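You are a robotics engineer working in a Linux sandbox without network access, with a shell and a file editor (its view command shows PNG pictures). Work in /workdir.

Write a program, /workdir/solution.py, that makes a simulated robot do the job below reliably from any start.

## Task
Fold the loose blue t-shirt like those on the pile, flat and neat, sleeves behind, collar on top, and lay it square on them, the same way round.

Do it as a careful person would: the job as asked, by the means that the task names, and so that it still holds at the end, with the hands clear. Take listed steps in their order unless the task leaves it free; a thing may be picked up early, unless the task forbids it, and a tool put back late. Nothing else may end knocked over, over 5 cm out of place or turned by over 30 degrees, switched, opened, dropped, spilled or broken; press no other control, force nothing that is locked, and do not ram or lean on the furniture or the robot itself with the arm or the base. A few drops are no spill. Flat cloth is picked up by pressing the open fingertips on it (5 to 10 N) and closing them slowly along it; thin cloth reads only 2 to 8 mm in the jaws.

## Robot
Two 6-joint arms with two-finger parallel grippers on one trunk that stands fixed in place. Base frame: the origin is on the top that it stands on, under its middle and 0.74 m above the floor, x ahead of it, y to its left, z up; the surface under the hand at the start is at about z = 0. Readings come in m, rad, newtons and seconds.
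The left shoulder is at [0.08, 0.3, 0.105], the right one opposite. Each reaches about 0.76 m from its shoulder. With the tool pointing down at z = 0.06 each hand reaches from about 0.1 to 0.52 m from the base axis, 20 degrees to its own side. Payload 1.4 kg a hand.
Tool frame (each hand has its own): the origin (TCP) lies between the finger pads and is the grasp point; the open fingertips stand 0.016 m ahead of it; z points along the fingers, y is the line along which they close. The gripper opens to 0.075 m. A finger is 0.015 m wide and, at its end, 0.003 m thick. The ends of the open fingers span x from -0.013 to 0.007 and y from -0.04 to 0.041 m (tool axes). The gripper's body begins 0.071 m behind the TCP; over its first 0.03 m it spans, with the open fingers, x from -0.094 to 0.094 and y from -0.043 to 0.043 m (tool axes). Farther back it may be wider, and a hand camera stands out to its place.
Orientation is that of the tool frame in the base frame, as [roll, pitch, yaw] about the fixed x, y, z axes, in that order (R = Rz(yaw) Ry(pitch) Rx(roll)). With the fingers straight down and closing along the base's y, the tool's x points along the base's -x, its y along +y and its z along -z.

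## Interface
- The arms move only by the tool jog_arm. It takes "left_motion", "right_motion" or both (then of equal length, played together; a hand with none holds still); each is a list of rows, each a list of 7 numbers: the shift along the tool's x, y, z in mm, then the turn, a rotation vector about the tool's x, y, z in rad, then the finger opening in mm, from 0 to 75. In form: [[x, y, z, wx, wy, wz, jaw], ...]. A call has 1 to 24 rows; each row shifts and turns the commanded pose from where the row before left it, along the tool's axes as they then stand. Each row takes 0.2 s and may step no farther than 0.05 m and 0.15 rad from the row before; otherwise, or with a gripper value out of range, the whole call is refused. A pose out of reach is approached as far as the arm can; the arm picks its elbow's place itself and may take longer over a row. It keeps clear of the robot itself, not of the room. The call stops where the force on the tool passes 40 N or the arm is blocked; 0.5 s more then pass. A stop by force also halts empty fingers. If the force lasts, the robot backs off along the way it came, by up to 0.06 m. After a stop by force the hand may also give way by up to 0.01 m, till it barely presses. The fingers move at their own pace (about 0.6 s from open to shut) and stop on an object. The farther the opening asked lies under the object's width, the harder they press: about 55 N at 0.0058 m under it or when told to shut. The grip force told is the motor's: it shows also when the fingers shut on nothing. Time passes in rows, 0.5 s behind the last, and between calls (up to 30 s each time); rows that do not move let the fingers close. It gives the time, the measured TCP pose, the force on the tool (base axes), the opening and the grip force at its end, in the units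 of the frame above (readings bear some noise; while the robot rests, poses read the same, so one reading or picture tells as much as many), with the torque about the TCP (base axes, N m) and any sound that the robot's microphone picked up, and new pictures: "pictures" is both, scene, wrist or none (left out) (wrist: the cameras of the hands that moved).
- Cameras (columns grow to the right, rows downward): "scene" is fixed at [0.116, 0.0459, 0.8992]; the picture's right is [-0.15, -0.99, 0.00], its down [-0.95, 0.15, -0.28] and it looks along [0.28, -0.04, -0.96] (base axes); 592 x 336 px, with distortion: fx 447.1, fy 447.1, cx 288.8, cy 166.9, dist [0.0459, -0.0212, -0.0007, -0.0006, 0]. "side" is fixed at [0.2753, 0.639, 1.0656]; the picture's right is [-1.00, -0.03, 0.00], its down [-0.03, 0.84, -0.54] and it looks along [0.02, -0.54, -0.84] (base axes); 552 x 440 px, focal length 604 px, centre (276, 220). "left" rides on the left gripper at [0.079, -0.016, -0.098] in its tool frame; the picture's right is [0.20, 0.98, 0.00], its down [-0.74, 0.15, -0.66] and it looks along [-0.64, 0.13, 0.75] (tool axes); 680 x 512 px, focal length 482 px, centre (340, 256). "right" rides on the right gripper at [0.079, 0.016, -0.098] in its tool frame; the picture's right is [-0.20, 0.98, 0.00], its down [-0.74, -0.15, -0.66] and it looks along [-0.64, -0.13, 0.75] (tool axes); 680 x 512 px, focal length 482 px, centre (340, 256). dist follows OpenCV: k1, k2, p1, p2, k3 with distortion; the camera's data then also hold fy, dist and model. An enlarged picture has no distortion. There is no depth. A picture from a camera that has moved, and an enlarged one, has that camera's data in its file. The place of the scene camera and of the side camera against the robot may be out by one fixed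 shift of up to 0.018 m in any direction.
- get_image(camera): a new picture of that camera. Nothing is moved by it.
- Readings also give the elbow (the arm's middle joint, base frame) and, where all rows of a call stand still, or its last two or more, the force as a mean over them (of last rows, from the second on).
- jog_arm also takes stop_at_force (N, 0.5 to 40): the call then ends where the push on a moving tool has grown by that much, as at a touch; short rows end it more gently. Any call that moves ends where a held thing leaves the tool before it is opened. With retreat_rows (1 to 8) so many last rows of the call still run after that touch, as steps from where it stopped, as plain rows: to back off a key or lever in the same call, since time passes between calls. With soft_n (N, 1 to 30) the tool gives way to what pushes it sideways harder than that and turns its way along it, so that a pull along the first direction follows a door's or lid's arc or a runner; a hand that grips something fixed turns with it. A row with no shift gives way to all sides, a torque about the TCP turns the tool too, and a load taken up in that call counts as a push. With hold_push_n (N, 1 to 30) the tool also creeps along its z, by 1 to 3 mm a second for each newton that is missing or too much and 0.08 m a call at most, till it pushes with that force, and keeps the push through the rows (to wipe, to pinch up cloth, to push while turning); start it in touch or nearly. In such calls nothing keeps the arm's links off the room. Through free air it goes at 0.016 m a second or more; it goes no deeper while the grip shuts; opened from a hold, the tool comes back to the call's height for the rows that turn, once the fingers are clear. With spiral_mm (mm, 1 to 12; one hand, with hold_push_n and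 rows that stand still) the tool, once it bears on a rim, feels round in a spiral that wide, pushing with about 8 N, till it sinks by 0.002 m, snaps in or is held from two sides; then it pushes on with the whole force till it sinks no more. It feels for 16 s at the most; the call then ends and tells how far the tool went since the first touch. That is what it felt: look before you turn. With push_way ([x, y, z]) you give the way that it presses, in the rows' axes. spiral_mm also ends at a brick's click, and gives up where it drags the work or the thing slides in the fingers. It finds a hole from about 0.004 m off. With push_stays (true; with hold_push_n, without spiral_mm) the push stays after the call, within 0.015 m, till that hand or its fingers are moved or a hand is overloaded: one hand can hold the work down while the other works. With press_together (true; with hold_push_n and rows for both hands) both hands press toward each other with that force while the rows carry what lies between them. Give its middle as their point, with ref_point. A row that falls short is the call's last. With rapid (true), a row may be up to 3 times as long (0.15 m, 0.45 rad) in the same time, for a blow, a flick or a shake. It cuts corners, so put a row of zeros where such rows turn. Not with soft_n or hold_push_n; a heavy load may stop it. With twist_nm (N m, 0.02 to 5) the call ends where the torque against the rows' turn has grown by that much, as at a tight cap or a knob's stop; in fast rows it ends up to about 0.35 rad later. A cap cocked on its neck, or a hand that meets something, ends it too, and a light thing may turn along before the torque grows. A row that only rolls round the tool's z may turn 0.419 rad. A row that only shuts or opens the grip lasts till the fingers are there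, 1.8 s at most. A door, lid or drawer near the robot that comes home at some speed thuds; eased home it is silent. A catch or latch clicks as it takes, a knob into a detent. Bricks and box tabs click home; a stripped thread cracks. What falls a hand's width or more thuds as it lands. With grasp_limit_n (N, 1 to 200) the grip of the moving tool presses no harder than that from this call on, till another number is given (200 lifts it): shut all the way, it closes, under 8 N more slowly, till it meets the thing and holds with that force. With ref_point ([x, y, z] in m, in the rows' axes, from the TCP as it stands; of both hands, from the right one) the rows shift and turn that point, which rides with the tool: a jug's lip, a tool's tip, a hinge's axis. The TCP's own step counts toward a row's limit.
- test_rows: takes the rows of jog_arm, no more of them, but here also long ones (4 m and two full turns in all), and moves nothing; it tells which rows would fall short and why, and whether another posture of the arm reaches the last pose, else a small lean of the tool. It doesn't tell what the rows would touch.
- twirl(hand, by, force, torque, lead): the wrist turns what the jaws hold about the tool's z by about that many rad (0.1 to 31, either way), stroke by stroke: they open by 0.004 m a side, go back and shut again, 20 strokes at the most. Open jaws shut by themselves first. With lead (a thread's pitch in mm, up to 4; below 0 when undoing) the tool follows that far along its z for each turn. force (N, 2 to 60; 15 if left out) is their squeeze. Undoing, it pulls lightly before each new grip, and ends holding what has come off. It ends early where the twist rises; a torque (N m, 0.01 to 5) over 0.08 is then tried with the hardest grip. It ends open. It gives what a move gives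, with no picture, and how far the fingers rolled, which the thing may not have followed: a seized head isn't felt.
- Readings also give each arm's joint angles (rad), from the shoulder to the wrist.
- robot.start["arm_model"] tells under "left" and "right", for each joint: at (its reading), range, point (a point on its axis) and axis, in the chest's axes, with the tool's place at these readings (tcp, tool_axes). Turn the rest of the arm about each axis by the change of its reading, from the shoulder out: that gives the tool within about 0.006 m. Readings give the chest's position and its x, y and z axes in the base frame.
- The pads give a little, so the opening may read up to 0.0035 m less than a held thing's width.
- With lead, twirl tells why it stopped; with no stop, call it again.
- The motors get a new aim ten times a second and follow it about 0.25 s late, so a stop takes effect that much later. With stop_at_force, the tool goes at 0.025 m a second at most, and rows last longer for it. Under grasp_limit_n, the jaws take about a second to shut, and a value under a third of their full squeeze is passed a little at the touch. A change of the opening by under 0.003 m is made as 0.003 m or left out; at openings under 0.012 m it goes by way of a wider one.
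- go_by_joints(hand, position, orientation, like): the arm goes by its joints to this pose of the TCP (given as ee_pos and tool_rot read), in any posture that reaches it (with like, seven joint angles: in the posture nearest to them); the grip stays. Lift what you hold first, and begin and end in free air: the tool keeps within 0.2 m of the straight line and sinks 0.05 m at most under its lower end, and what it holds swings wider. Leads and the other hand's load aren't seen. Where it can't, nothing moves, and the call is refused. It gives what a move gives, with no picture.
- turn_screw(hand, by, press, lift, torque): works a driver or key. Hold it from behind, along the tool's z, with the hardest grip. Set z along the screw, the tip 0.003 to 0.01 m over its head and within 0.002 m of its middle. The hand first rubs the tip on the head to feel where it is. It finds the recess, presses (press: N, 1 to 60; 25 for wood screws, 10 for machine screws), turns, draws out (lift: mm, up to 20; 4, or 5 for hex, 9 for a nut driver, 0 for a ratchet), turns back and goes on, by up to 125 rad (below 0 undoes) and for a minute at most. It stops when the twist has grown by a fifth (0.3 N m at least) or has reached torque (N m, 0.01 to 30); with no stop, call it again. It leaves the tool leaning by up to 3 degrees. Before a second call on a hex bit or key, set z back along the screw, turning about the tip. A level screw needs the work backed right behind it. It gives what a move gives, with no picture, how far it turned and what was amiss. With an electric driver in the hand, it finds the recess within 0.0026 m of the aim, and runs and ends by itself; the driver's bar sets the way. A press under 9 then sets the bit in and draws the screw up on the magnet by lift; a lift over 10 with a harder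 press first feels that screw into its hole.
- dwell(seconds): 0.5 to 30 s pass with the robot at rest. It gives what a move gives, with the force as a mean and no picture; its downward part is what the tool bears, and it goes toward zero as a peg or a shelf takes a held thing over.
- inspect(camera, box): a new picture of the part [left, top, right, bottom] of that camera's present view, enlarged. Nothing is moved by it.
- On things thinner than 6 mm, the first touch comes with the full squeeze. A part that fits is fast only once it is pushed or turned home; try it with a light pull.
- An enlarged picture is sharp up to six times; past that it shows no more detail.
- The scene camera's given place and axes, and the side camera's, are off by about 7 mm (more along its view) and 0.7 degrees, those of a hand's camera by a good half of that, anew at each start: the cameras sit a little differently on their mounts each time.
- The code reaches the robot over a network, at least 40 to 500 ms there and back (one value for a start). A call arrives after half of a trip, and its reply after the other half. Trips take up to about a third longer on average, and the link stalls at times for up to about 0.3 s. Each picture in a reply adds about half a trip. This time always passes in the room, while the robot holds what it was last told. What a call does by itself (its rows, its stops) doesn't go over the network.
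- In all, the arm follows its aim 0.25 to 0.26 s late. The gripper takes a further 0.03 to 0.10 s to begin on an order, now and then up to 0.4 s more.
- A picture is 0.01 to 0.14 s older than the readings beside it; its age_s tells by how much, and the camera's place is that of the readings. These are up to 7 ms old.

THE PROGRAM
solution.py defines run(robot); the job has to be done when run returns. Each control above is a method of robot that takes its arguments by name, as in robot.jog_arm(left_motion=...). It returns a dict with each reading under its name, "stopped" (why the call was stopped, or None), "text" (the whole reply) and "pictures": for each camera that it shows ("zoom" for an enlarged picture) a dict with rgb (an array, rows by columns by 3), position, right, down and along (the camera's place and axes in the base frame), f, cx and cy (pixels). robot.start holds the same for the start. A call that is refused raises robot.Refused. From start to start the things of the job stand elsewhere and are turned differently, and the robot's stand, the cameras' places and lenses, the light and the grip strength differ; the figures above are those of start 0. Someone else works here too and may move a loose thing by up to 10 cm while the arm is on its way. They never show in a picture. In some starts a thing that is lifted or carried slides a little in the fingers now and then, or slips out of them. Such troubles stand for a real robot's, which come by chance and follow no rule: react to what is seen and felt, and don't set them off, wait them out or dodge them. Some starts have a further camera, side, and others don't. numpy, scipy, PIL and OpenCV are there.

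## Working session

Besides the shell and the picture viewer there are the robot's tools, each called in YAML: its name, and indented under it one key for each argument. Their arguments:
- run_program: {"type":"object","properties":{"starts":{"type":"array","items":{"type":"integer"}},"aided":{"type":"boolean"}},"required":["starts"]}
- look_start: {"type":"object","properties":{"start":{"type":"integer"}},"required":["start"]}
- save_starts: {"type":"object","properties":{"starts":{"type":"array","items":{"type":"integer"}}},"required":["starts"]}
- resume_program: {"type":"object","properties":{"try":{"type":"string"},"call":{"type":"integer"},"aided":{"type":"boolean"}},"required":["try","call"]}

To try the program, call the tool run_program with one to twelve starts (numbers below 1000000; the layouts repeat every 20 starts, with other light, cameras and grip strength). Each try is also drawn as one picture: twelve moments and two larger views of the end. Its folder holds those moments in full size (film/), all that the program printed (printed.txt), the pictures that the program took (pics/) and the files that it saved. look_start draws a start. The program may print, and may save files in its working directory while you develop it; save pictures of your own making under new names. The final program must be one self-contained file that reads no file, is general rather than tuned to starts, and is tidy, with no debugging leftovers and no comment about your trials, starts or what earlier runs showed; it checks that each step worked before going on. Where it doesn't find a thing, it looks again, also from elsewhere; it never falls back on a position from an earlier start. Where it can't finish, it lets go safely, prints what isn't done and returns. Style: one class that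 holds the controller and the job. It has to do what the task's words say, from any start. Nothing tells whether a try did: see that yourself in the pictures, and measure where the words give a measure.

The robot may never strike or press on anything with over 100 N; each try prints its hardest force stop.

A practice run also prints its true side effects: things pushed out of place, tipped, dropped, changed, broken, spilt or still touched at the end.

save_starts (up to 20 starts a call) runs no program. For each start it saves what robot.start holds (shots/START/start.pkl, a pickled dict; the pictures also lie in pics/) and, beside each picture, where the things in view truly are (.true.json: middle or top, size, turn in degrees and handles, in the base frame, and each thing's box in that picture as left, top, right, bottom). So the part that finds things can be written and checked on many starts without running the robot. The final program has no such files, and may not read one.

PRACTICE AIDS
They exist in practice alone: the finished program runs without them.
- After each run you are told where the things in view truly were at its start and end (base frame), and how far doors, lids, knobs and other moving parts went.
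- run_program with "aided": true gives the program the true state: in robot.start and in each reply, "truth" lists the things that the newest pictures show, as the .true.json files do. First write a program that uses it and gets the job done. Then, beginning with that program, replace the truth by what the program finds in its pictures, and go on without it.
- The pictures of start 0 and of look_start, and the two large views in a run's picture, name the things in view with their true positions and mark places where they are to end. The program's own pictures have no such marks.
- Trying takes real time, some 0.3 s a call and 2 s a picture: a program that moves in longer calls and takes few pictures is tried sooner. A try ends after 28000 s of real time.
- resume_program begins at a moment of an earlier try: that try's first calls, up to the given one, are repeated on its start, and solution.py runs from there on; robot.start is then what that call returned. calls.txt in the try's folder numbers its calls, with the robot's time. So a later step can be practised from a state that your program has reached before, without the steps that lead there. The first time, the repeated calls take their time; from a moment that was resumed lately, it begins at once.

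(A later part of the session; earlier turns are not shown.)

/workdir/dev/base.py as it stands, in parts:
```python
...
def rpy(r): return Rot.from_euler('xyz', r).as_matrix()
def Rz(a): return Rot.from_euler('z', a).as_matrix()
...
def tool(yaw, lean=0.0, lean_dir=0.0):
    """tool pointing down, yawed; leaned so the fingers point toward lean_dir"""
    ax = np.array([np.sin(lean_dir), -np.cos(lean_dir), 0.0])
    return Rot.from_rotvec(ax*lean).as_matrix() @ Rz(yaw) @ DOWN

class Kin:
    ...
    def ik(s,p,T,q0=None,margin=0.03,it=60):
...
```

```bash
cd /workdir; ls runs/003_start14 runs/003_start14/*/; cat runs/003_start14/printed.txt | head -30; cat runs/003_start14/calls.txt; cat > tmp/ws.py <<'EOF'
import sys; sys.path.insert(0,'dev')
from base import *
import pickle
d=pickle.load(open('shots/0/start.pkl','rb'))
K=Kin(d['arm_model']['left'],np.array(d['chest position']))
for yaw in [0,np.pi/2]:
  print('yaw',yaw)
  for z in [0.016,0.05,0.1,0.15,0.2,0.25,0.3,0.35]:
    row=[]
    for r in np.arange(0.1,0.76,0.05):
        ok=[]
        for lean in range(-60,91,5):
            T=tool(yaw,np.radians(lean),0)
            q0=K.at.copy(); q0[5]=yaw
            q,e=K.ik(np.array([0.06+r,0.3,z]),T,q0)
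            if e<1e-3: ok.append(lean)
        row.append('%3d..%3d'%(min(ok),max(ok)) if ok else '   -    ')
    print('z %.2f'%z,' '.join(row))
  print('r     ',' '.join('%8.2f'%r for r in np.arange(0.1,0.76,0.05)))
EOF
python3 tmp/ws.py
```

```text
runs/003_start14:
calls.txt
film
film.png
pics
printed.txt
solution.py

runs/003_start14/film/:
00_0s.png
01_0s.png
02_0s.png
03_6s.png
04_6s.png
05_6s.png
06_6s.png
07_6s.png
08_6s.png
09_6s.png
10_6s.png
11_6s.png

runs/003_start14/pics/:
000_left.json
000_left.png
000_right.json
000_right.png
000_scene.json
000_scene.png
000_side.json
000_side.png
start rt 0.0 t 0.0 None L [0.3985, 0.2922, 0.1141] [-3.126, -0.005, -3.138] [0.5, -0.4, 0.3] 0.0749 R [0.3987, -0.2933, 0.1219] [3.127, -0.014, 3.14] [-0.5, 0.6, -0.2]
dict_keys(['stopped', 'text', 'time', 'left_ee_pos', 'left_tool_rot', 'left_contact_force', 'left_torque', 'left_gripper_width', 'left_finger_force', 'left_joint angles', 'left_elbow', 'right_ee_pos', 'right_tool_rot', 'right_contact_force', 'right_torque', 'right_gripper_width', 'right_finger_force', 'right_joint angles', 'right_elbow', 'chest position', 'chest axes', 'truth', 'pictures', 'arm_model'])
null rt 0.6 t 0.8 None L [0.3986, 0.2918, 0.1141] [-3.126, -0.005, -3.14] [-0.7, 0.6, -0.4] 0.0749 R [0.3987, -0.293, 0.1219] [3.127, -0.014, 3.14] [0.3, 0.8, -0.1]
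null rt 1.2 t 1.7 None L [0.3986, 0.2918, 0.1141] [-3.126, -0.005, -3.14] [0.3, -0.2, 0.2] 0.0749 R [0.3987, -0.293, 0.1219] [3.127, -0.014, 3.14] [0.7, -0.3, -0.4]
null rt 1.8 t 2.6 None L [0.3986, 0.2918, 0.1141] [-3.126, -0.005, -3.14] [-0.5, 0.0, 0.1] 0.0749 R [0.3987, -0.293, 0.1219] [3.127, -0.014, 3.14] [-0.2, 0.3, 0.0]
time: 2.6
left_ee_pos: [0.3986, 0.2918, 0.1141]
left_tool_rot: [-3.126, -0.005, -3.14]
left_contact_force: [-0.5, 0.0, 0.1]
left_mean force: [-0.17, -0.48, -0.08]
left_torque: [-0.05, 0.03, -0.02]
left_gripper_width: 0.0749
left_finger_force: 0.1
left_joint angles: [0.014, 0.438, 0.0, 1.333, 1.375, 1.555, 0.016]
left_elbow: [0.192, 0.2979, 0.344]
right_ee_pos: [0.3987, -0.293, 0.1219]
right_tool_rot: [3.127, -0.014, 3.14]
right_contact_force: [-0.2, 0.3, 0.0]
right_mean force: [-0.03, 0.42, -0.04]
right_torque: [0.0, 0.03, 0.03]
right_gripper_width: 0.0749
right_finger_force: 0.1
right_joint angles: [0.012, 0.449, 0.0, 1.288, 1.419, 1.557, 0.014]
right_elbow: [0.1939, -0.2981, 0.3429]
left joints allow a turn about the tool's z of: [2.094, -2.094]
right joints allow a turn about the tool's z of: [2.094, -2.094]
chest position: [-0.0003, 0.0001, 0.1049]
chest axes: [[1.0, 0.0, 0.0], [0.0, 1.0, 0.0], [0.0, 0.0, 1.0]]
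dict_keys(['stopped', 'text', 'time', 'left_ee_pos', 'left_tool_rot', 'left_contact_force', 'left_mean force', 'left_torque', 'left_gripper_width', 'left_finger_force', 'left_joint angles', 'left_elbow', 'right_ee_pos', 'right_tool_rot', 'right_contact_force', 'right_mean force', 'right_torque', 'right_gripper_width', 'right_finger_force', 'right_joint angles', 'right_elbow', "left joints allow a turn about the tool's z of", "right joints allow a turn about the tool's z of", 'chest position', 'chest axes', 'truth', 'pictures'])
up100 rt 2.4 t 3.6 None L [0.4006, 0.2924, 0.1544] [-3.126, 0.025, -3.138] [-6.5, -0.1, -4.0] 0.0749 R [0.3998, -0.2927, 0.1487] [3.128, 0.002, 3.14] [-6.2, -0.3, -4.2]
1 0.8 s jog_arm
2 1.7 s jog_arm
3 2.6 s jog_arm
4 3.6 s jog_arm
5 4.7 s jog_arm
6 5.8 s jog_arm
yaw 0
z 0.02 -60.. 35 -55.. 45 -45.. 50 -35.. 55 -25.. 65 -20.. 75 -10.. 80   0.. 80  10.. 85  20.. 90  30.. 90  45.. 90  55.. 90  75.. 90
z 0.05 -55.. 40 -45.. 50 -35.. 60 -30.. 60 -20.. 70 -15.. 80  -5.. 85   5.. 85  15.. 90  25.. 90  35.. 90  45.. 90  60.. 90  75.. 90
z 0.10 -25.. 45 -25.. 55 -20.. 70 -15.. 75 -10.. 80  -5.. 90   0.. 90  10.. 90  20.. 90  30.. 90  40.. 90  50.. 90  60.. 90  80.. 90
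z 0.15   5.. 55  -5.. 65  -5.. 75  -5.. 85   0.. 90   5.. 90  10.. 90  15.. 90  25.. 90  35.. 90  45.. 90  55.. 90  65.. 90  85.. 90
z 0.20  30.. 65  15.. 70  10.. 85  10.. 90  10.. 90  15.. 90  20.. 90  25.. 90  30.. 90  40.. 90  50.. 90  60.. 90  70.. 90  90.. 90
z 0.25  40.. 75  30.. 80  25.. 90  20.. 90  20.. 90  25.. 90  25.. 90  30.. 90  40.. 90  50.. 90  60.. 90  65.. 90  80.. 90    -    
z 0.30  50.. 85  40.. 90  35.. 90  35.. 90  30.. 90  35.. 90  35.. 90  40.. 90  50.. 90  55.. 90  65.. 90  75.. 90  85.. 90    -    
z 0.35  60.. 90  50.. 90  45.. 90  45.. 90  40.. 90  45.. 90  45.. 90  50.. 90  60.. 90  65.. 90  75.. 90  85.. 90    -        -    
r          0.10     0.15     0.20     0.25     0.30     0.35     0.40     0.45     0.50     0.55     0.60     0.65     0.70     0.75
yaw 1.5707963267948966
z 0.02 -60.. 90 -50.. 90 -40.. 40 -35.. 45 -30.. 55 -20.. 70 -15.. 75  -5.. 75   0.. 80  10.. 90  25.. 90  35.. 90  50.. 90  65.. 90
z 0.05 -45.. 90 -40.. 90 -35.. 50 -25.. 55 -20.. 60 -15.. 75 -10.. 80  -5.. 80   5.. 85  15.. 90  25.. 90  35.. 90  50.. 90  65.. 90
z 0.10 -10.. 90 -20.. 90 -20.. 65 -15.. 65 -10.. 70 -10.. 85  -5.. 85   5.. 85  10.. 90  20.. 90  30.. 90  40.. 90  55.. 90  70.. 90
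z 0.15    -       5.. 60   0.. 75  -5.. 75   0.. 80   0.. 90   5.. 90  10.. 90  15.. 90  25.. 90  35.. 90  45.. 90  60.. 90  75.. 90
z 0.20    -      20.. 55  10.. 80  10.. 90  10.. 90  10.. 90  15.. 90  15.. 90  25.. 90  30.. 90  40.. 90  50.. 90  65.. 90  80.. 90
z 0.25    -      35.. 50  25.. 90  20.. 90  20.. 90  20.. 90  20.. 90  25.. 90  30.. 90  40.. 90  50.. 90  60.. 90  70.. 90  90.. 90
z 0.30  65.. 75    -      35.. 90  30.. 90  30.. 90  30.. 90  30.. 90  35.. 90  40.. 90  45.. 90  55.. 90  65.. 90  80.. 90    -    
z 0.35  70.. 85    -      45.. 90  40.. 90  40.. 90  40.. 90  40.. 90  40.. 90  50.. 90  55.. 90  65.. 90  75.. 90  85.. 90    -    
r          0.10     0.15     0.20     0.25     0.30     0.35     0.40     0.45     0.50     0.55     0.60     0.65     0.70     0.75
```

```bash
cd /workdir; cat >> dev/base.py <<'EOF'

def project(cam,P):
    P=np.asarray(P,float); d=P-cam['position']
    z=d@cam['along']; x=d@cam['right']/z; y=d@cam['down']/z
    if 'dist' in cam:
        k1,k2,p1,p2,k3=cam['dist']; r2=np.minimum(x*x+y*y,1.5); g=1+k1*r2+k2*r2*r2+k3*r2**3
        x,y=x*g+2*p1*x*y+p2*(r2+2*x*x), y*g+p1*(r2+2*y*y)+2*p2*x*y
    uv=np.stack([cam['cx']+cam['f']*x,cam['cy']+cam.get('fy',cam['f'])*y],-1)
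    uv[z<0.01]=-1e4
    return uv
def topview(cam,x0,x1,y0,y1,z=0.0,res=0.001,img=None):
    xs=np.arange(x1,x0,-res); ys=np.arange(y1,y0,-res)
    X,Y=np.meshgrid(xs,ys,indexing='ij')
    uv=project(cam,np.stack([X,Y,np.full_like(X,z)],-1)).astype(np.float32)-0.5
    return cv2.remap(cam['rgb'] if img is None else img,uv[...,0],uv[...,1],cv2.INTER_LINEAR)
EOF
cat > tmp/tv.py <<'EOF'
import sys; sys.path.insert(0,'dev')
from base import *
import pickle
ims=[]
for s in [3,6,14,18]:
    d=pickle.load(open(f'shots/{s}/start.pkl','rb'))
    T=json.load(open(f'shots/{s}/pics/000_scene.true.json'))['things']
    im=topview(d['pictures']['scene'],-0.15,0.9,-0.65,0.85,res=0.0015)[...,::-1].copy()
    px=lambda p:(int(round((0.85-p[1])/0.0015)),int(round((0.9-p[0])/0.0015)))
    for p in T[0]['own_corners']+[T[0]['neck'],T[1]['centre'],[0.06,0.3],[0.06,-0.3],[0,0]]: cv2.circle(im,px(p),3,(0,0,255),-1)
    for x in np.arange(-0.1,0.9,0.1): cv2.putText(im,'%.1f'%x,px([x,0.85]),0,0.4,(0,255,0))
    for y in np.arange(-0.6,0.9,0.1): cv2.putText(im,'%.1f'%y,px([-0.14,y]),0,0.4,(0,255,0))
    ims.append(im)
cv2.imwrite('tmp/tv.png',np.vstack([np.hstack(ims[:2]),np.hstack(ims[2:])]))
EOF
python3 tmp/tv.py
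```

```text
(no output)
```

View /workdir/tmp/tv.png

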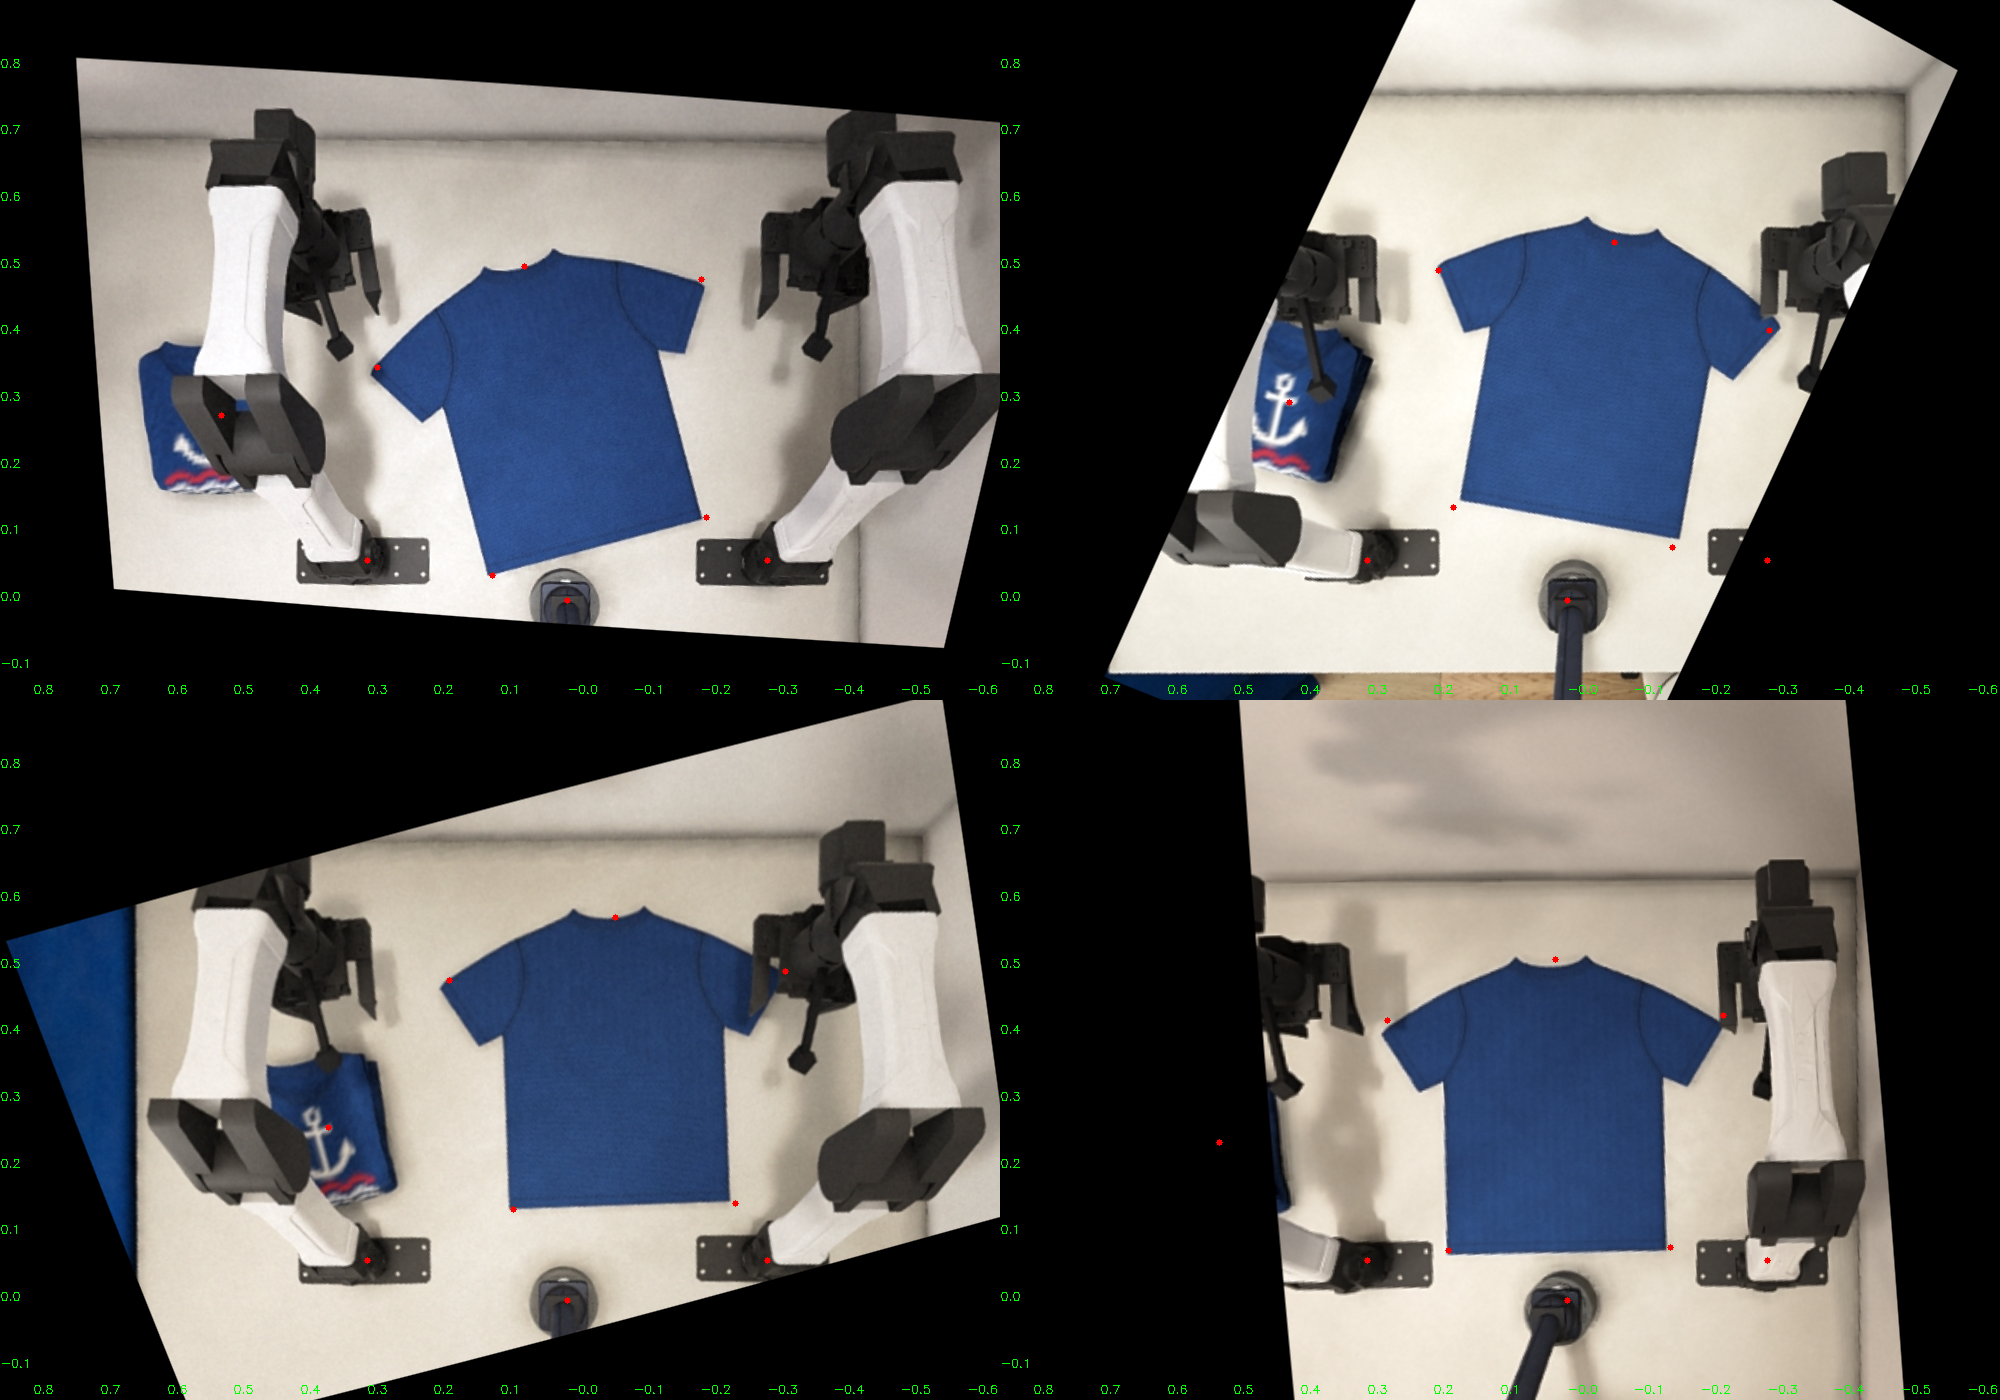

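```bash
cd /workdir; cat > dev/mot.py <<'EOF'
from scipy.spatial.transform import Slerp
TIP=0.016
class Bot:
    def __init__(s,robot):
        s.r=robot; s.last=robot.start; s.t0=time.time(); s.n=0
        s.cmd={}; s.jaw={}
        for h in ('left','right'):
            s.sync(h); s.jaw[h]=min(75,s.last[h+'_gripper_width']*1000)
    def pose(s,h): return np.array(s.last[h+'_ee_pos']),rpy(s.last[h+'_tool_rot'])
    def sync(s,h): s.cmd[h]=s.pose(h)
    def show(s,tag,hands=('left','right')):
        r=s.last; o='%s rt%.0f t%.1f %s'%(tag,time.time()-s.t0,r['time'],r['stopped'] or '')
        for h in hands:
            p,R=s.pose(h); c,C=s.cmd[h]
            o+='\n    %s p%s err%s rot%s F%s w%.1f g%.0f'%(h[0],np.round(p*1000,1),np.round((p-c)*1000,1),np.round(np.degrees(Rot.from_matrix(R@C.T).as_rotvec()),1),r[h+'_contact_force'],r[h+'_gripper_width']*1000,r[h+'_finger_force'])
        print(o)
    def play(s,paths,tag='',**kw):
        n=max(len(v) for v in paths.values())
        for i in range(0,n,24):
            args={}
            for h,path in paths.items():
                path=path+[path[-1]]*(n-len(path)); rows=[]; p0,R0=s.cmd[h]
                for p,R,j in path[i:i+24]:
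                    rows.append([float(x) for x in np.r_[R0.T@(p-p0)*1000,Rot.from_matrix(R0.T@R).as_rotvec(),j]])
                    p0,R0=p,R
                s.cmd[h]=(p0,R0); s.jaw[h]=rows[-1][6]; args[h+'_motion']=rows
            s.last=s.r.jog_arm(**args,**kw)
            if s.last['stopped']: break
        s.show(tag,paths.keys())
        return s.last
    def line(s,goals,step=0.04,turn=0.13,n=None):
        """goals: hand -> list of (p,R,jaw) waypoints, equal length"""
        out={h:[] for h in goals}; cur={h:(*s.cmd[h],s.jaw[h]) for h in goals}
        for k in range(len(next(iter(goals.values())))):
            m=n or 1
            for h in goals:
                p,R,j=goals[h][k]; p0,R0,_=cur[h]
                m=max(m,int(np.ceil(np.linalg.norm(p-p0)/step)),int(np.ceil(Rot.from_matrix(R0.T@R).magnitude()/turn)))
            for h in goals:
                p,R,j=goals[h][k]; p0,R0,j0=cur[h]; w=Rot.from_matrix(R0.T@R).as_rotvec()
                if j is None: j=j0
                out[h]+=[(p0+(p-p0)*t,R0@Rot.from_rotvec(w*t).as_matrix(),j0+(j-j0)*t) for t in np.arange(1,m+1)/m]
                cur[h]=(np.array(p),R,j)
        return out
    def go(s,goals,tag='',step=0.04,turn=0.13,n=None,**kw):
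        return s.play(s.line(goals,step,turn,n),tag,**kw)
    def snap(s,name,cams=('scene',)):
        for c in cams:
            r=s.r.get_image(camera=c); p=r['pictures'][c]
            cv2.imwrite('%02d_%s_%s.png'%(s.n,name,c),p['rgb'][...,::-1])
        s.n+=1
        return r
    def zoom(s,name,cam,P,half=0.2):
        c=s.r.start['pictures'][cam] if cam in s.r.start.get('pictures',{}) else s.r.get_image(camera=cam)['pictures'][cam]
        uv=project(c,np.array([P]))[0]; w=c['f']*half/np.linalg.norm(np.array(P)-c['position'])
        H,W=c['rgb'].shape[:2]
        box=[int(max(0,uv[0]-w)),int(max(0,uv[1]-w*.75)),int(min(W,uv[0]+w)),int(min(H,uv[1]+w*.75))]
        r=s.r.inspect(camera=cam,box=box); p=r['pictures']['zoom']
        cv2.imwrite('%02d_%s_z%s.png'%(s.n,name,cam),p['rgb'][...,::-1]); s.n+=1
        return r
def shirt_frame(t):
    oc=np.array(t['own_corners']); o=(oc[0]+oc[1])/2; a=np.array(t['neck'])-o
    yaw=np.arctan2(a[1],a[0]); o[2]=0
    return (lambda u,v,z=0: o+Rz(yaw)@np.array([u,v,z])),yaw
EOF
cat > dev/e2.py <<'EOF'
def run(robot):
    b=Bot(robot); b.show('start')
    S,yaw=shirt_frame(robot.start['truth']['things'][0] if isinstance(robot.start['truth'],dict) else robot.start['truth'][0])
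    T=tool(yaw)
    g={'right':(0.32,-0.228),'left':(0.03,-0.152)}
    b.go({h:[(S(*g[h],0.07),T,40)] for h in g},'above',pictures='both')
    b.zoom('above','side',S(0.2,-0.1),0.3)
    b.go({h:[(S(*g[h],0.03),T,40)] for h in g},'near',pictures='wrist')
    r=b.go({h:[(S(*g[h],0.03),T,40)] for h in g},'press',n=10,hold_push_n=7,pictures='wrist'); print(r['text'])
    r=b.go({h:[(S(*g[h],0.03),T,0)] for h in g},'close',n=10,hold_push_n=7,pictures='wrist'); print(r['text'])
    b.zoom('closed','side',S(0.2,-0.1),0.3)
    r=b.go({h:[(S(*g[h],0.03),T,0)] for h in g},'null',n=2)
    for h in g: b.sync(h)
    F=-0.0945
    def arc(h,a):
        u,v=g[h]; d=F-v
        return (S(u,F-d*np.cos(a),0.022+0.7*d*np.sin(a)),T,0)
    b.go({h:[arc(h,a) for a in np.linspace(0.3,np.pi/2,8)] for h in g},'half',pictures='both')
    b.zoom('half','side',S(0.2,-0.1),0.3)
    b.go({h:[arc(h,a) for a in np.linspace(np.pi/2,np.pi,10)[1:]] for h in g},'over',pictures='both')
    b.zoom('over','side',S(0.2,-0.1),0.3)
    b.go({h:[(*b.cmd[h],35)] for h in g},'open',n=4,pictures='wrist')
    b.go({h:[(b.cmd[h][0]+[0,0,0.07],T,35)] for h in g},'up',step=0.02,pictures='wrist')
    b.go({'left':[(np.array([0.3,0.35,0.12]),tool(0),75)],'right':[(np.array([0.35,-0.28,0.12]),tool(0),75)]},'away',pictures='both')
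    b.zoom('end','side',S(0.2,-0.05),0.3)
    b.zoom('end','scene',S(0.22,0),0.33)
    print(b.last['truth'])
EOF
cat dev/base.py dev/mot.py dev/e2.py > solution.py
```

```text
(no output)
```

run_program:
  starts: [0]
  aided: true

```text
start 0: the program ran to its end; ended at 32 s after 16 calls; force stops 0; side effects: none; picture: runs/004_start0/film.png
truly, at the start (base frame, m): blue t-shirt middle [0.364, 0.051, 0.002], its own corners (two of the hem, then the upper outer ends) [[0.141, -0.126, 0.002], [0.125, 0.207, 0.002], [0.467, 0.309, 0.003], [0.491, -0.195, 0.003]], the middle of its top edge [0.567, 0.061, 0.002], 100% lying open; folded blue t-shirt middle [0.236, 0.496, 0.031], turned -62.0 degrees; folded blue t-shirt middle [0.239, 0.484, 0.01], turned -64.0 degrees
truly, at the end (base frame, m): blue t-shirt middle [0.357, 0.032, 0.003], its own corners (two of the hem, then the upper outer ends) [[0.138, -0.104, 0.002], [0.117, 0.173, 0.003], [0.457, 0.288, 0.002], [0.473, -0.206, 0.008]], the middle of its top edge [0.557, 0.04, 0.002], 98% lying open; folded blue t-shirt middle [0.236, 0.496, 0.031], turned -62.0 degrees; folded blue t-shirt middle [0.239, 0.484, 0.01], turned -64.0 degrees
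122, 1.206, 1.536, 0.229]
right_elbow: [0.2622, -0.242, 0.288]
left joints allow a turn about the tool's z of: [0.524, -0.698]
right joints allow a turn about the tool's z of: [1.745, -2.269]
chest position: [-0.0, -0.0002, 0.105]
chest axes: [[1.0, 0.0, 0.0001], [0.0, 1.0, -0.0001], [-0.0001, 0.0001, 1.0]]
stopped in row 8 (left hand): the held thing left the tool; the commanded pose is now the measured one
null rt67 t16.0 
    r p[ 459.1 -169.6   18.6] err[ -4.3   2.5 -11.4] rot[2.1 0.2 0.1] F[-1.6, -0.8, 1.2] w2.7 g34
    l p[ 175.4 -104.7   28. ] err[ 5.3  5.2 -2. ] rot[-3.2  0.7 -0.6] F[0.1, -0.3, 2.1] w3.3 g53
half rt78 t17.7 
    r p[ 470.8 -152.    69.3] err[  13.7 -113.2  -46.1] rot[ 1.9 -3.1  0.4] F[-10.8, -4.3, -3.9] w2.7 g34
    l p[172.3 -99.8  40.2] err[  4.9 -47.3 -22. ] rot[-0.2 -0.1 -0.3] F[-0.1, 1.7, -1.3] w3.3 g53
over rt96 t20.3 
    r p[ 473.2 -145.8   68.8] err[  22.4 -240.4   46.8] rot[ 2.1 -3.7  0.4] F[-12.5, -4.6, -3.9] w2.7 g35
    l p[169.6 -90.1  36.9] err[  4.9 -95.1  14.9] rot[ 0.9  0.2 -0.2] F[3.2, -8.1, 0.9] w3.3 g54
open rt115 t23.6 
    r p[ 475.  -145.6   69.7] err[  24.2 -240.2   47.7] rot[ 2.3 -4.   0.3] F[0.4, -0.1, -0.1] w9.3 g0
    l p[169.6 -90.1  37.4] err[  4.9 -95.1  15.4] rot[ 0.8  0.  -0.2] F[2.3, -5.6, 0.1] w8.4 g1
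up rt124 t25.7 
    r p[ 496.3 -139.3  103.7] err[  45.5 -233.9   11.7] rot[  4.6 -11.1   0.3] F[-5.3, -1.2, -6.1] w35.4 g0
    l p[168.5 -85.8  82.5] err[  3.8 -90.8  -9.5] rot[ 1.5  0.4 -0.3] F[1.1, 0.8, -2.9] w35.4 g0
away rt130 t29.2 stopped in row 10 (right hand): the arm was blocked (forearm on something outside); the commanded pose is now the measured one
    l p[296.  217.9 124.2] err[  -4.  -132.1    4.2] rot[ 0.9 -0.9  1.9] F[2.2, -1.2, 2.9] w75.0 g0
    r p[ 408.  -389.   124.3] err[  58.  -109.     4.3] rot[ 7.8 -3.7  9.8] F[-13.8, 14.9, -9.1] w74.7 g0
[{'name': 'blue t-shirt', 'centre': [0.357, 0.032, 0.003], 'corners': [[0.473, -0.206, 0.008], [0.457, 0.288, 0.002], [0.117, 0.173, 0.003], [0.138, -0.104, 0.002]], 'top_z': 0.025, 'own_corners': [[0.138, -0.104, 0.002], [0.117, 0.173, 0.003], [0.457, 0.288, 0.002], [0.473, -0.206, 0.008]], 'lies_open': 0.98, 'neck': [0.557, 0.04, 0.002]}, {'name': 'folded blue t-shirt', 'centre': [0.236, 0.496, 0.031], 'size': [0.189, 0.229, 0.021], 'yaw': -62.0, 'tilt': 0, 'foot_top_z': [0.021, 0.042]}, {'name': 'folded blue t-shirt', 'centre': [0.239, 0.484, 0.01], 'size': [0.189, 0.229, 0.021], 'yaw': -64.0, 'tilt': 0, 'foot_top_z': [-0.002, 0.022]}]
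```

```bash
cd /workdir; cat runs/004_start0/printed.txt | grep -v -E "^(left|right)[_ ]|^chest" | cut -c1-250; ls runs/004_start0 runs/004_start0/pics; ls
```

```text
start rt0 t0.0 
    l p[398.  293.2 104.4] err[0. 0. 0.] rot[0. 0. 0.] F[1.3, 0.4, -0.7] w75.0 g0
    r p[ 398.2 -293.2  129.2] err[0. 0. 0.] rot[0. 0. 0.] F[0.1, 0.0, 0.7] w75.0 g0
above rt3 t3.2 
    r p[ 472.9 -171.    71.7] err[9.5 1.1 1.7] rot[ 1.6 -3.   0.2] F[-11.4, -4.2, -4.9] w39.9 g0
    l p[174.  -96.4  74.3] err[ 3.9 13.5  4.3] rot[-1.5  0.2 -1.5] F[-2.4, 7.2, -2.3] w39.9 g0
near rt5 t5.5 
    r p[ 455.7 -175.5   31.7] err[-7.7 -3.4  1.7] rot[-0.   2.2  0.1] F[2.0, 0.6, -0.1] w39.9 g0
    l p[173.  -93.3  40.1] err[ 2.9 16.6 10.1] rot[ 0.2  0.6 -0.8] F[0.0, 0.2, 0.2] w39.9 g0
press rt17 t8.9 
    r p[ 462.  -173.5   17.5] err[ -1.4  -1.4 -12.5] rot[0.7 0.1 0.1] F[8.3, 2.2, 7.9] w39.9 g0
    l p[175.4 -99.9  26.5] err[ 5.3 10.  -3.5] rot[-1.6  0.2 -0.7] F[1.4, -3.8, 9.3] w39.9 g0
time: 8.9
close rt44 t13.3 stopped in row 8 (left hand): the held thing left the tool; the commanded pose is now the measured one
    r p[ 459.4 -169.4   18.2] err[ -4.    2.7 -11.8] rot[2.1 0.2 0.2] F[0.2, -1.1, 2.6] w8.1 g0
    l p[ 175.2 -104.9   27.7] err[ 5.1  5.  -2.3] rot[-3.1  0.4 -0.7] F[0.4, 0.0, 3.1] w6.3 g4
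time: 13.3
stopped in row 8 (left hand): the held thing left the tool; the commanded pose is now the measured one
null rt67 t16.0 
    r p[ 459.1 -169.6   18.6] err[ -4.3   2.5 -11.4] rot[2.1 0.2 0.1] F[-1.6, -0.8, 1.2] w2.7 g34
    l p[ 175.4 -104.7   28. ] err[ 5.3  5.2 -2. ] rot[-3.2  0.7 -0.6] F[0.1, -0.3, 2.1] w3.3 g53
half rt78 t17.7 
    r p[ 470.8 -152.    69.3] err[  13.7 -113.2  -46.1] rot[ 1.9 -3.1  0.4] F[-10.8, -4.3, -3.9] w2.7 g34
    l p[172.3 -99.8  40.2] err[  4.9 -47.3 -22. ] rot[-0.2 -0.1 -0.3] F[-0.1, 1.7, -1.3] w3.3 g53
over rt96 t20.3 
    r p[ 473.2 -145.8   68.8] err[  22.4 -240.4   46.8] rot[ 2.1 -3.7  0.4] F[-12.5, -4.6, -3.9] w2.7 g35
    l p[169.6 -90.1  36.9] err[  4.9 -95.1  14.9] rot[ 0.9  0.2 -0.2] F[3.2, -8.1, 0.9] w3.3 g54
open rt115 t23.6 
    r p[ 475.  -145.6   69.7] err[  24.2 -240.2   47.7] rot[ 2.3 -4.   0.3] F[0.4, -0.1, -0.1] w9.3 g0
    l p[169.6 -90.1  37.4] err[  4.9 -95.1  15.4] rot[ 0.8  0.  -0.2] F[2.3, -5.6, 0.1] w8.4 g1
up rt124 t25.7 
    r p[ 496.3 -139.3  103.7] err[  45.5 -233.9   11.7] rot[  4.6 -11.1   0.3] F[-5.3, -1.2, -6.1] w35.4 g0
    l p[168.5 -85.8  82.5] err[  3.8 -90.8  -9.5] rot[ 1.5  0.4 -0.3] F[1.1, 0.8, -2.9] w35.4 g0
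away rt130 t29.2 stopped in row 10 (right hand): the arm was blocked (forearm on something outside); the commanded pose is now the measured one
    l p[296.  217.9 124.2] err[  -4.  -132.1    4.2] rot[ 0.9 -0.9  1.9] F[2.2, -1.2, 2.9] w75.0 g0
    r p[ 408.  -389.   124.3] err[  58.  -109.     4.3] rot[ 7.8 -3.7  9.8] F[-13.8, 14.9, -9.1] w74.7 g0
[{'name': 'blue t-shirt', 'centre': [0.357, 0.032, 0.003], 'corners': [[0.473, -0.206, 0.008], [0.457, 0.288, 0.002], [0.117, 0.173, 0.003], [0.138, -0.104, 0.002]], 'top_z': 0.025, 'own_corners': [[0.138, -0.104, 0.002], [0.117, 0.173, 0.003], [0.45
runs/004_start0:
00_above_zside.png
01_closed_zside.png
02_half_zside.png
03_over_zside.png
04_end_zside.png
05_end_zscene.png
calls.txt
film
film.png
pics
printed.txt
solution.py

runs/004_start0/pics:
000_left.json
000_left.png
000_right.json
000_right.png
000_scene.json
000_scene.png
000_side.json
000_side.png
001_left.json
001_left.png
001_right.json
001_right.png
001_scene.json
001_scene.png
002_zoom.json
002_zoom.png
003_left.json
003_left.png
003_right.json
003_right.png
004_left.json
004_left.png
004_right.json
004_right.png
006_left.json
006_left.png
006_right.json
006_right.png
007_zoom.json
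007_zoom.png
010_left.json
010_left.png
010_right.json
010_right.png
010_scene.json
010_scene.png
011_zoom.json
011_zoom.png
012_left.json
012_left.png
012_right.json
012_right.png
012_scene.json
012_scene.png
013_zoom.json
013_zoom.png
014_left.json
014_left.png
014_right.json
014_right.png
015_left.json
015_left.png
015_right.json
015_right.png
017_left.json
017_left.png
017_right.json
017_right.png
017_scene.json
017_scene.png
018_zoom.json
018_zoom.png
019_zoom.json
019_zoom.png
dev
pics
runs
shots
solution.py
start0
tmp
```

View /workdir/runs/004_start0/film.png

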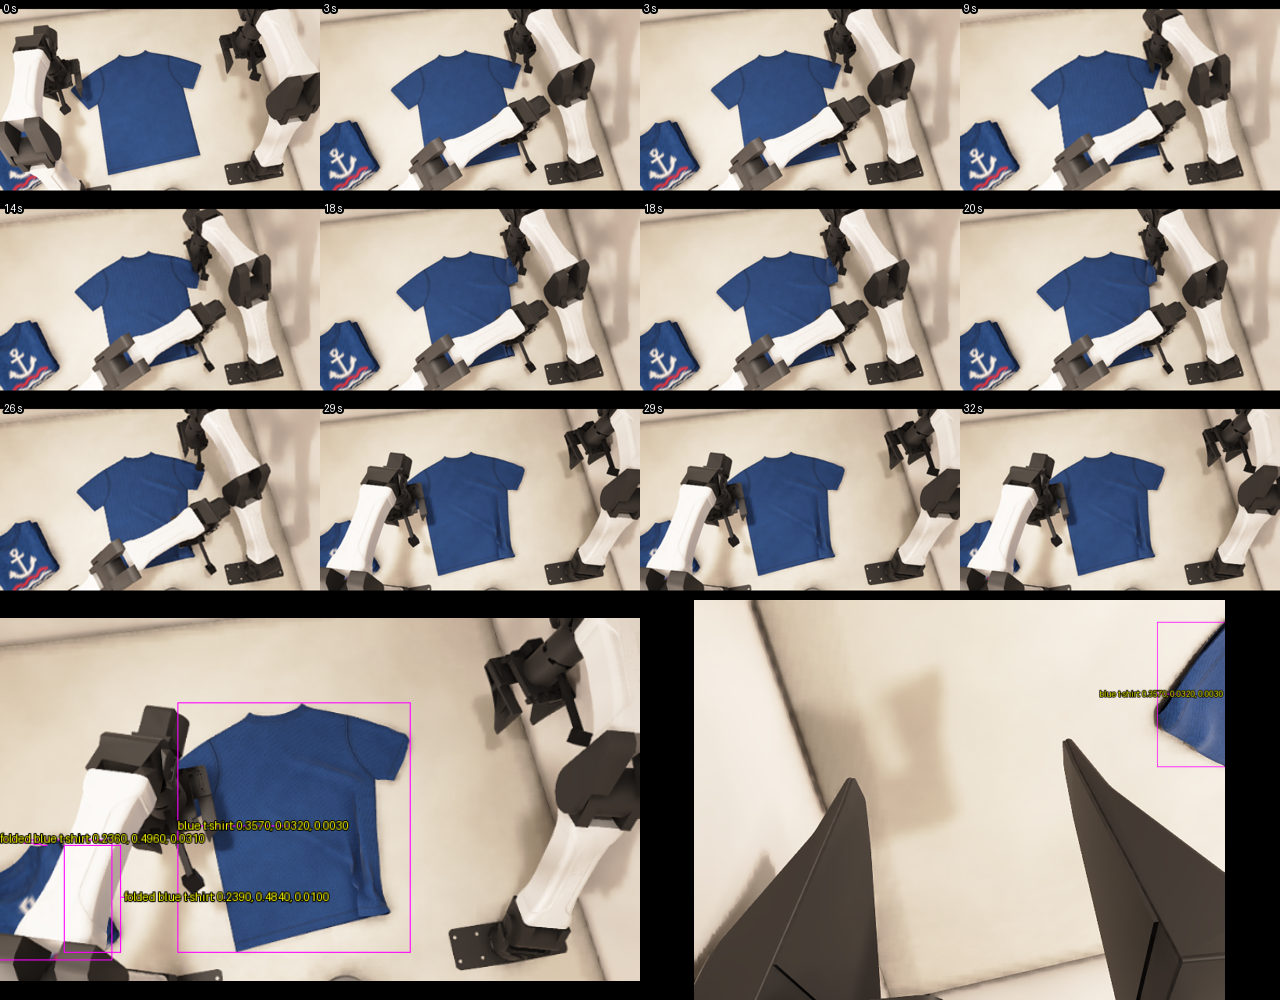

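```bash
cd /workdir; cat > dev/mont.py <<'EOF'
import sys,cv2,numpy as np,os
def mont(files,out,cols=3,w=640):
    ims=[]
    for f in files:
        i=cv2.imread(f); i=cv2.resize(i,(w,int(i.shape[0]*w/i.shape[1])),interpolation=cv2.INTER_AREA)
        cv2.putText(i,os.path.basename(f)[:-4],(5,18),0,0.55,(0,0,255),2); ims.append(i)
    rows=[]
    for k in range(0,len(ims),cols):
        r=ims[k:k+cols]; H=max(i.shape[0] for i in r); M=np.zeros((H,w*cols,3),np.uint8)
        for j,i in enumerate(r): M[:i.shape[0],j*w:(j+1)*w]=i
        rows.append(M)
    cv2.imwrite(out,np.vstack(rows))
if __name__=='__main__':
    mont(sys.argv[4:],sys.argv[1],int(sys.argv[2]),int(sys.argv[3]))
EOF
R=runs/004_start0; python3 dev/mont.py tmp/m.png 3 560 $R/pics/004_left.png $R/pics/006_left.png $R/pics/012_left.png $R/pics/004_right.png $R/pics/006_right.png $R/pics/012_right.png $R/01*.png $R/03*.png $R/05*.png; cat $R/calls.txt
```

```text
1 3.2 s jog_arm
2 4.2 s inspect
3 5.5 s jog_arm
4 8.9 s jog_arm
5 13.3 s jog_arm
6 14.2 s inspect
7 16.0 s jog_arm
8 17.7 s jog_arm
9 18.8 s inspect
10 20.3 s jog_arm
11 21.4 s inspect
12 23.6 s jog_arm
13 25.7 s jog_arm
14 29.2 s jog_arm
15 30.7 s inspect
16 31.3 s inspect
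```

View /workdir/tmp/m.png

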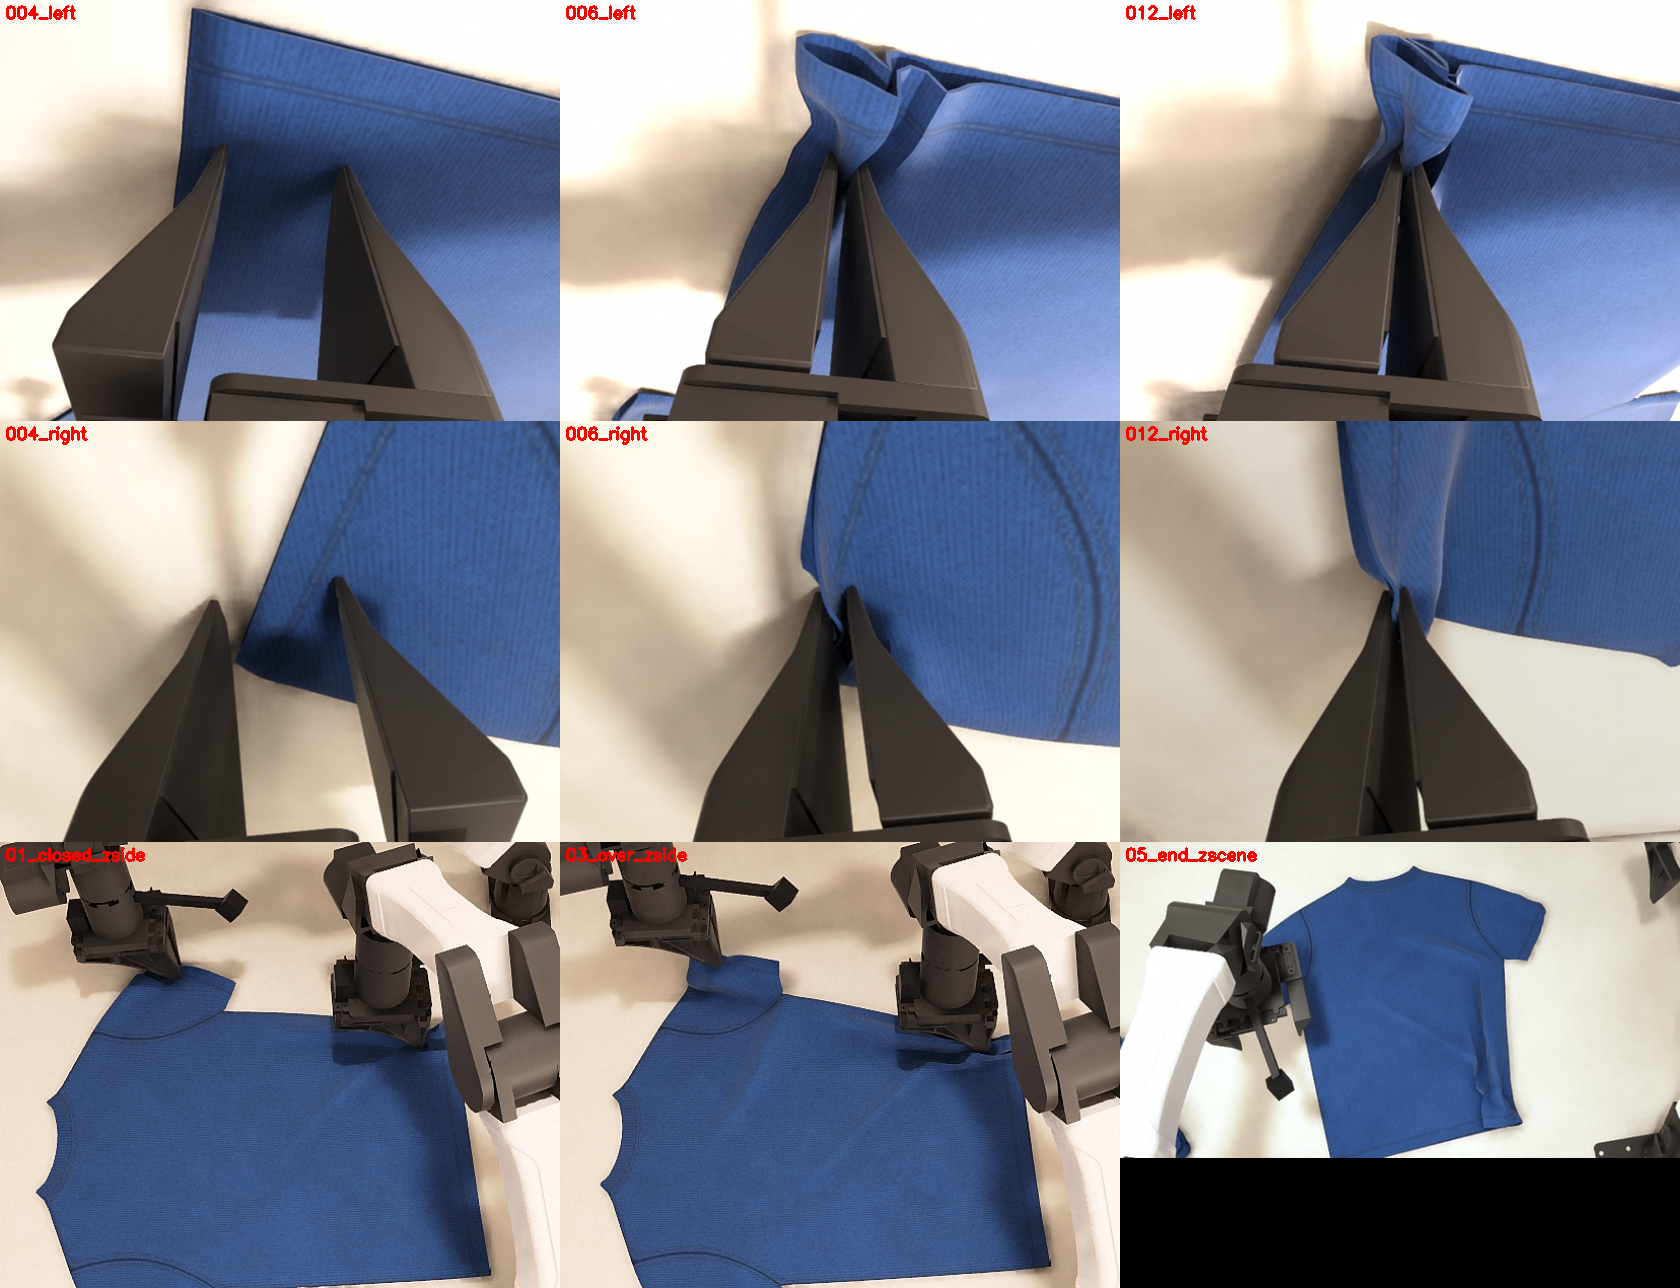

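```bash
cd /workdir; python3 - <<'EOF'
s=open('dev/mot.py').read()
s=s.replace("""        print(o)
""","""        ex=[l for l in r['text'].split('\\n') if not l.startswith(('left_','right_','chest','time:','left joints','right joints','stopped','pictures'))]
        print(o,*(['\\n    >>',ex] if ex else []))
""")
open('dev/mot.py','w').write(s)
EOF
cat > dev/e3.py <<'EOF'
def run(robot):
    b=Bot(robot); b.show('start'); print(robot.start.keys())
    o=np.array([0.133,0.0405,0]); yaw=0.047
    S=lambda u,v,z=0: o+Rz(yaw)@np.array([u,v,z])
    T=tool(yaw)
    g={'right':(0.32,-0.228),'left':(0.03,-0.152)}
    for h in g: b.jaw[h]=0
    F=-0.0945
    def arc(h,a):
        u,v=g[h]; d=F-v
        return (S(u,F-d*np.cos(a),0.022+0.7*d*np.sin(a)),T,0)
    b.go({h:[arc(h,a) for a in np.linspace(0.3,np.pi/2,8)] for h in g},'half')
    print(b.last['text'])
EOF
cat dev/base.py dev/mot.py dev/e3.py > solution.py
```

```text
(no output)
```

resume_program:
  try: "runs/004_start0"
  call: 7
  aided: true

```text
start 0: the program ran to its end; ended at 18 s after 1 calls; force stops 0; side effects: sailor tee is still touched; picture: runs/005_start0/film.png
truly, at the start (base frame, m): blue t-shirt middle [0.364, 0.051, 0.002], its own corners (two of the hem, then the upper outer ends) [[0.141, -0.126, 0.002], [0.125, 0.207, 0.002], [0.467, 0.309, 0.003], [0.491, -0.195, 0.003]], the middle of its top edge [0.567, 0.061, 0.002], 100% lying open; folded blue t-shirt middle [0.236, 0.496, 0.031], turned -62.0 degrees; folded blue t-shirt middle [0.239, 0.484, 0.01], turned -64.0 degrees
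truly, at the end (base frame, m): blue t-shirt middle [0.36, 0.032, 0.007], its own corners (two of the hem, then the upper outer ends) [[0.139, -0.104, 0.014], [0.117, 0.172, 0.006], [0.456, 0.289, 0.002], [0.497, -0.168, 0.059]], the middle of its top edge [0.559, 0.042, 0.002], 97% lying open
start rt0 t16.0 
    l p[ 175.4 -104.8   27.7] err[0. 0. 0.] rot[0. 0. 0.] F[0.2, -0.4, 1.6] w3.3 g54
    r p[ 459.2 -170.    18.6] err[0. 0. 0.] rot[0. 0. 0.] F[-2.6, -0.5, 1.2] w2.7 g34
dict_keys(['stopped', 'text', 'time', 'left_ee_pos', 'left_tool_rot', 'left_contact_force', 'left_mean force', 'left_torque', 'left_gripper_width', 'left_finger_force', 'left_joint angles', 'left_elbow', 'right_ee_pos', 'right_tool_rot', 'right_contact_force', 'right_mean force', 'right_torque', 'right_gripper_width', 'right_finger_force', 'right_joint angles', 'right_elbow', "left joints allow a turn about the tool's z of", "right joints allow a turn about the tool's z of", 'chest position', 'chest axes', 'truth', 'pictures', 'arm_model'])
half rt9 t17.6 
    r p[ 470.5 -151.8   69.7] err[  13.4 -112.9  -45.8] rot[ 1.9 -3.1  0.5] F[-11.2, -4.1, -3.4] w2.7 g34
    l p[ 172.3 -100.5   41.5] err[  4.9 -48.  -20.8] rot[-0.4 -0.2 -0.5] F[0.5, 0.5, -1.8] w3.3 g53 
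    >> ['right hand out of reach, approached as far as the arm can: row 3 (row 3: the arm would meet the other arm; short by 0.017 m and 0.0 rad)']
time: 17.6
left_ee_pos: [0.1723, -0.1005, 0.0415]
left_tool_rot: [-3.135, 0.003, -3.103]
left_contact_force: [0.5, 0.5, -1.8]
left_torque: [-0.11, 0.0, -0.07]
left_gripper_width: 0.0033
left_finger_force: 53.4
left_joint angles: [1.197, 0.635, 0.0, 1.318, 1.18, 1.573, 1.236]
left_elbow: [0.1241, 0.1348, 0.3181]
right_ee_pos: [0.4705, -0.1518, 0.0697]
right_tool_rot: [3.112, 0.056, -3.086]
right_contact_force: [-11.2, -4.1, -3.4]
right_torque: [0.13, -0.26, 0.04]
right_gripper_width: 0.0027
right_finger_force: 33.5
right_joint angles: [0.314, 0.82, 0.0, 0.885, 1.375, 1.557, 0.26]
right_elbow: [0.263, -0.2341, 0.2851]
right hand out of reach, approached as far as the arm can: row 3 (row 3: the arm would meet the other arm; short by 0.017 m and 0.0 rad)
left joints allow a turn about the tool's z of: [0.0, -0.698]
right joints allow a turn about the tool's z of: [1.745, 0.0]
chest position: [-0.0, -0.0002, 0.105]
chest axes: [[1.0, 0.0, 0.0], [0.0, 1.0, 0.0], [0.0, 0.0, 1.0]]
```

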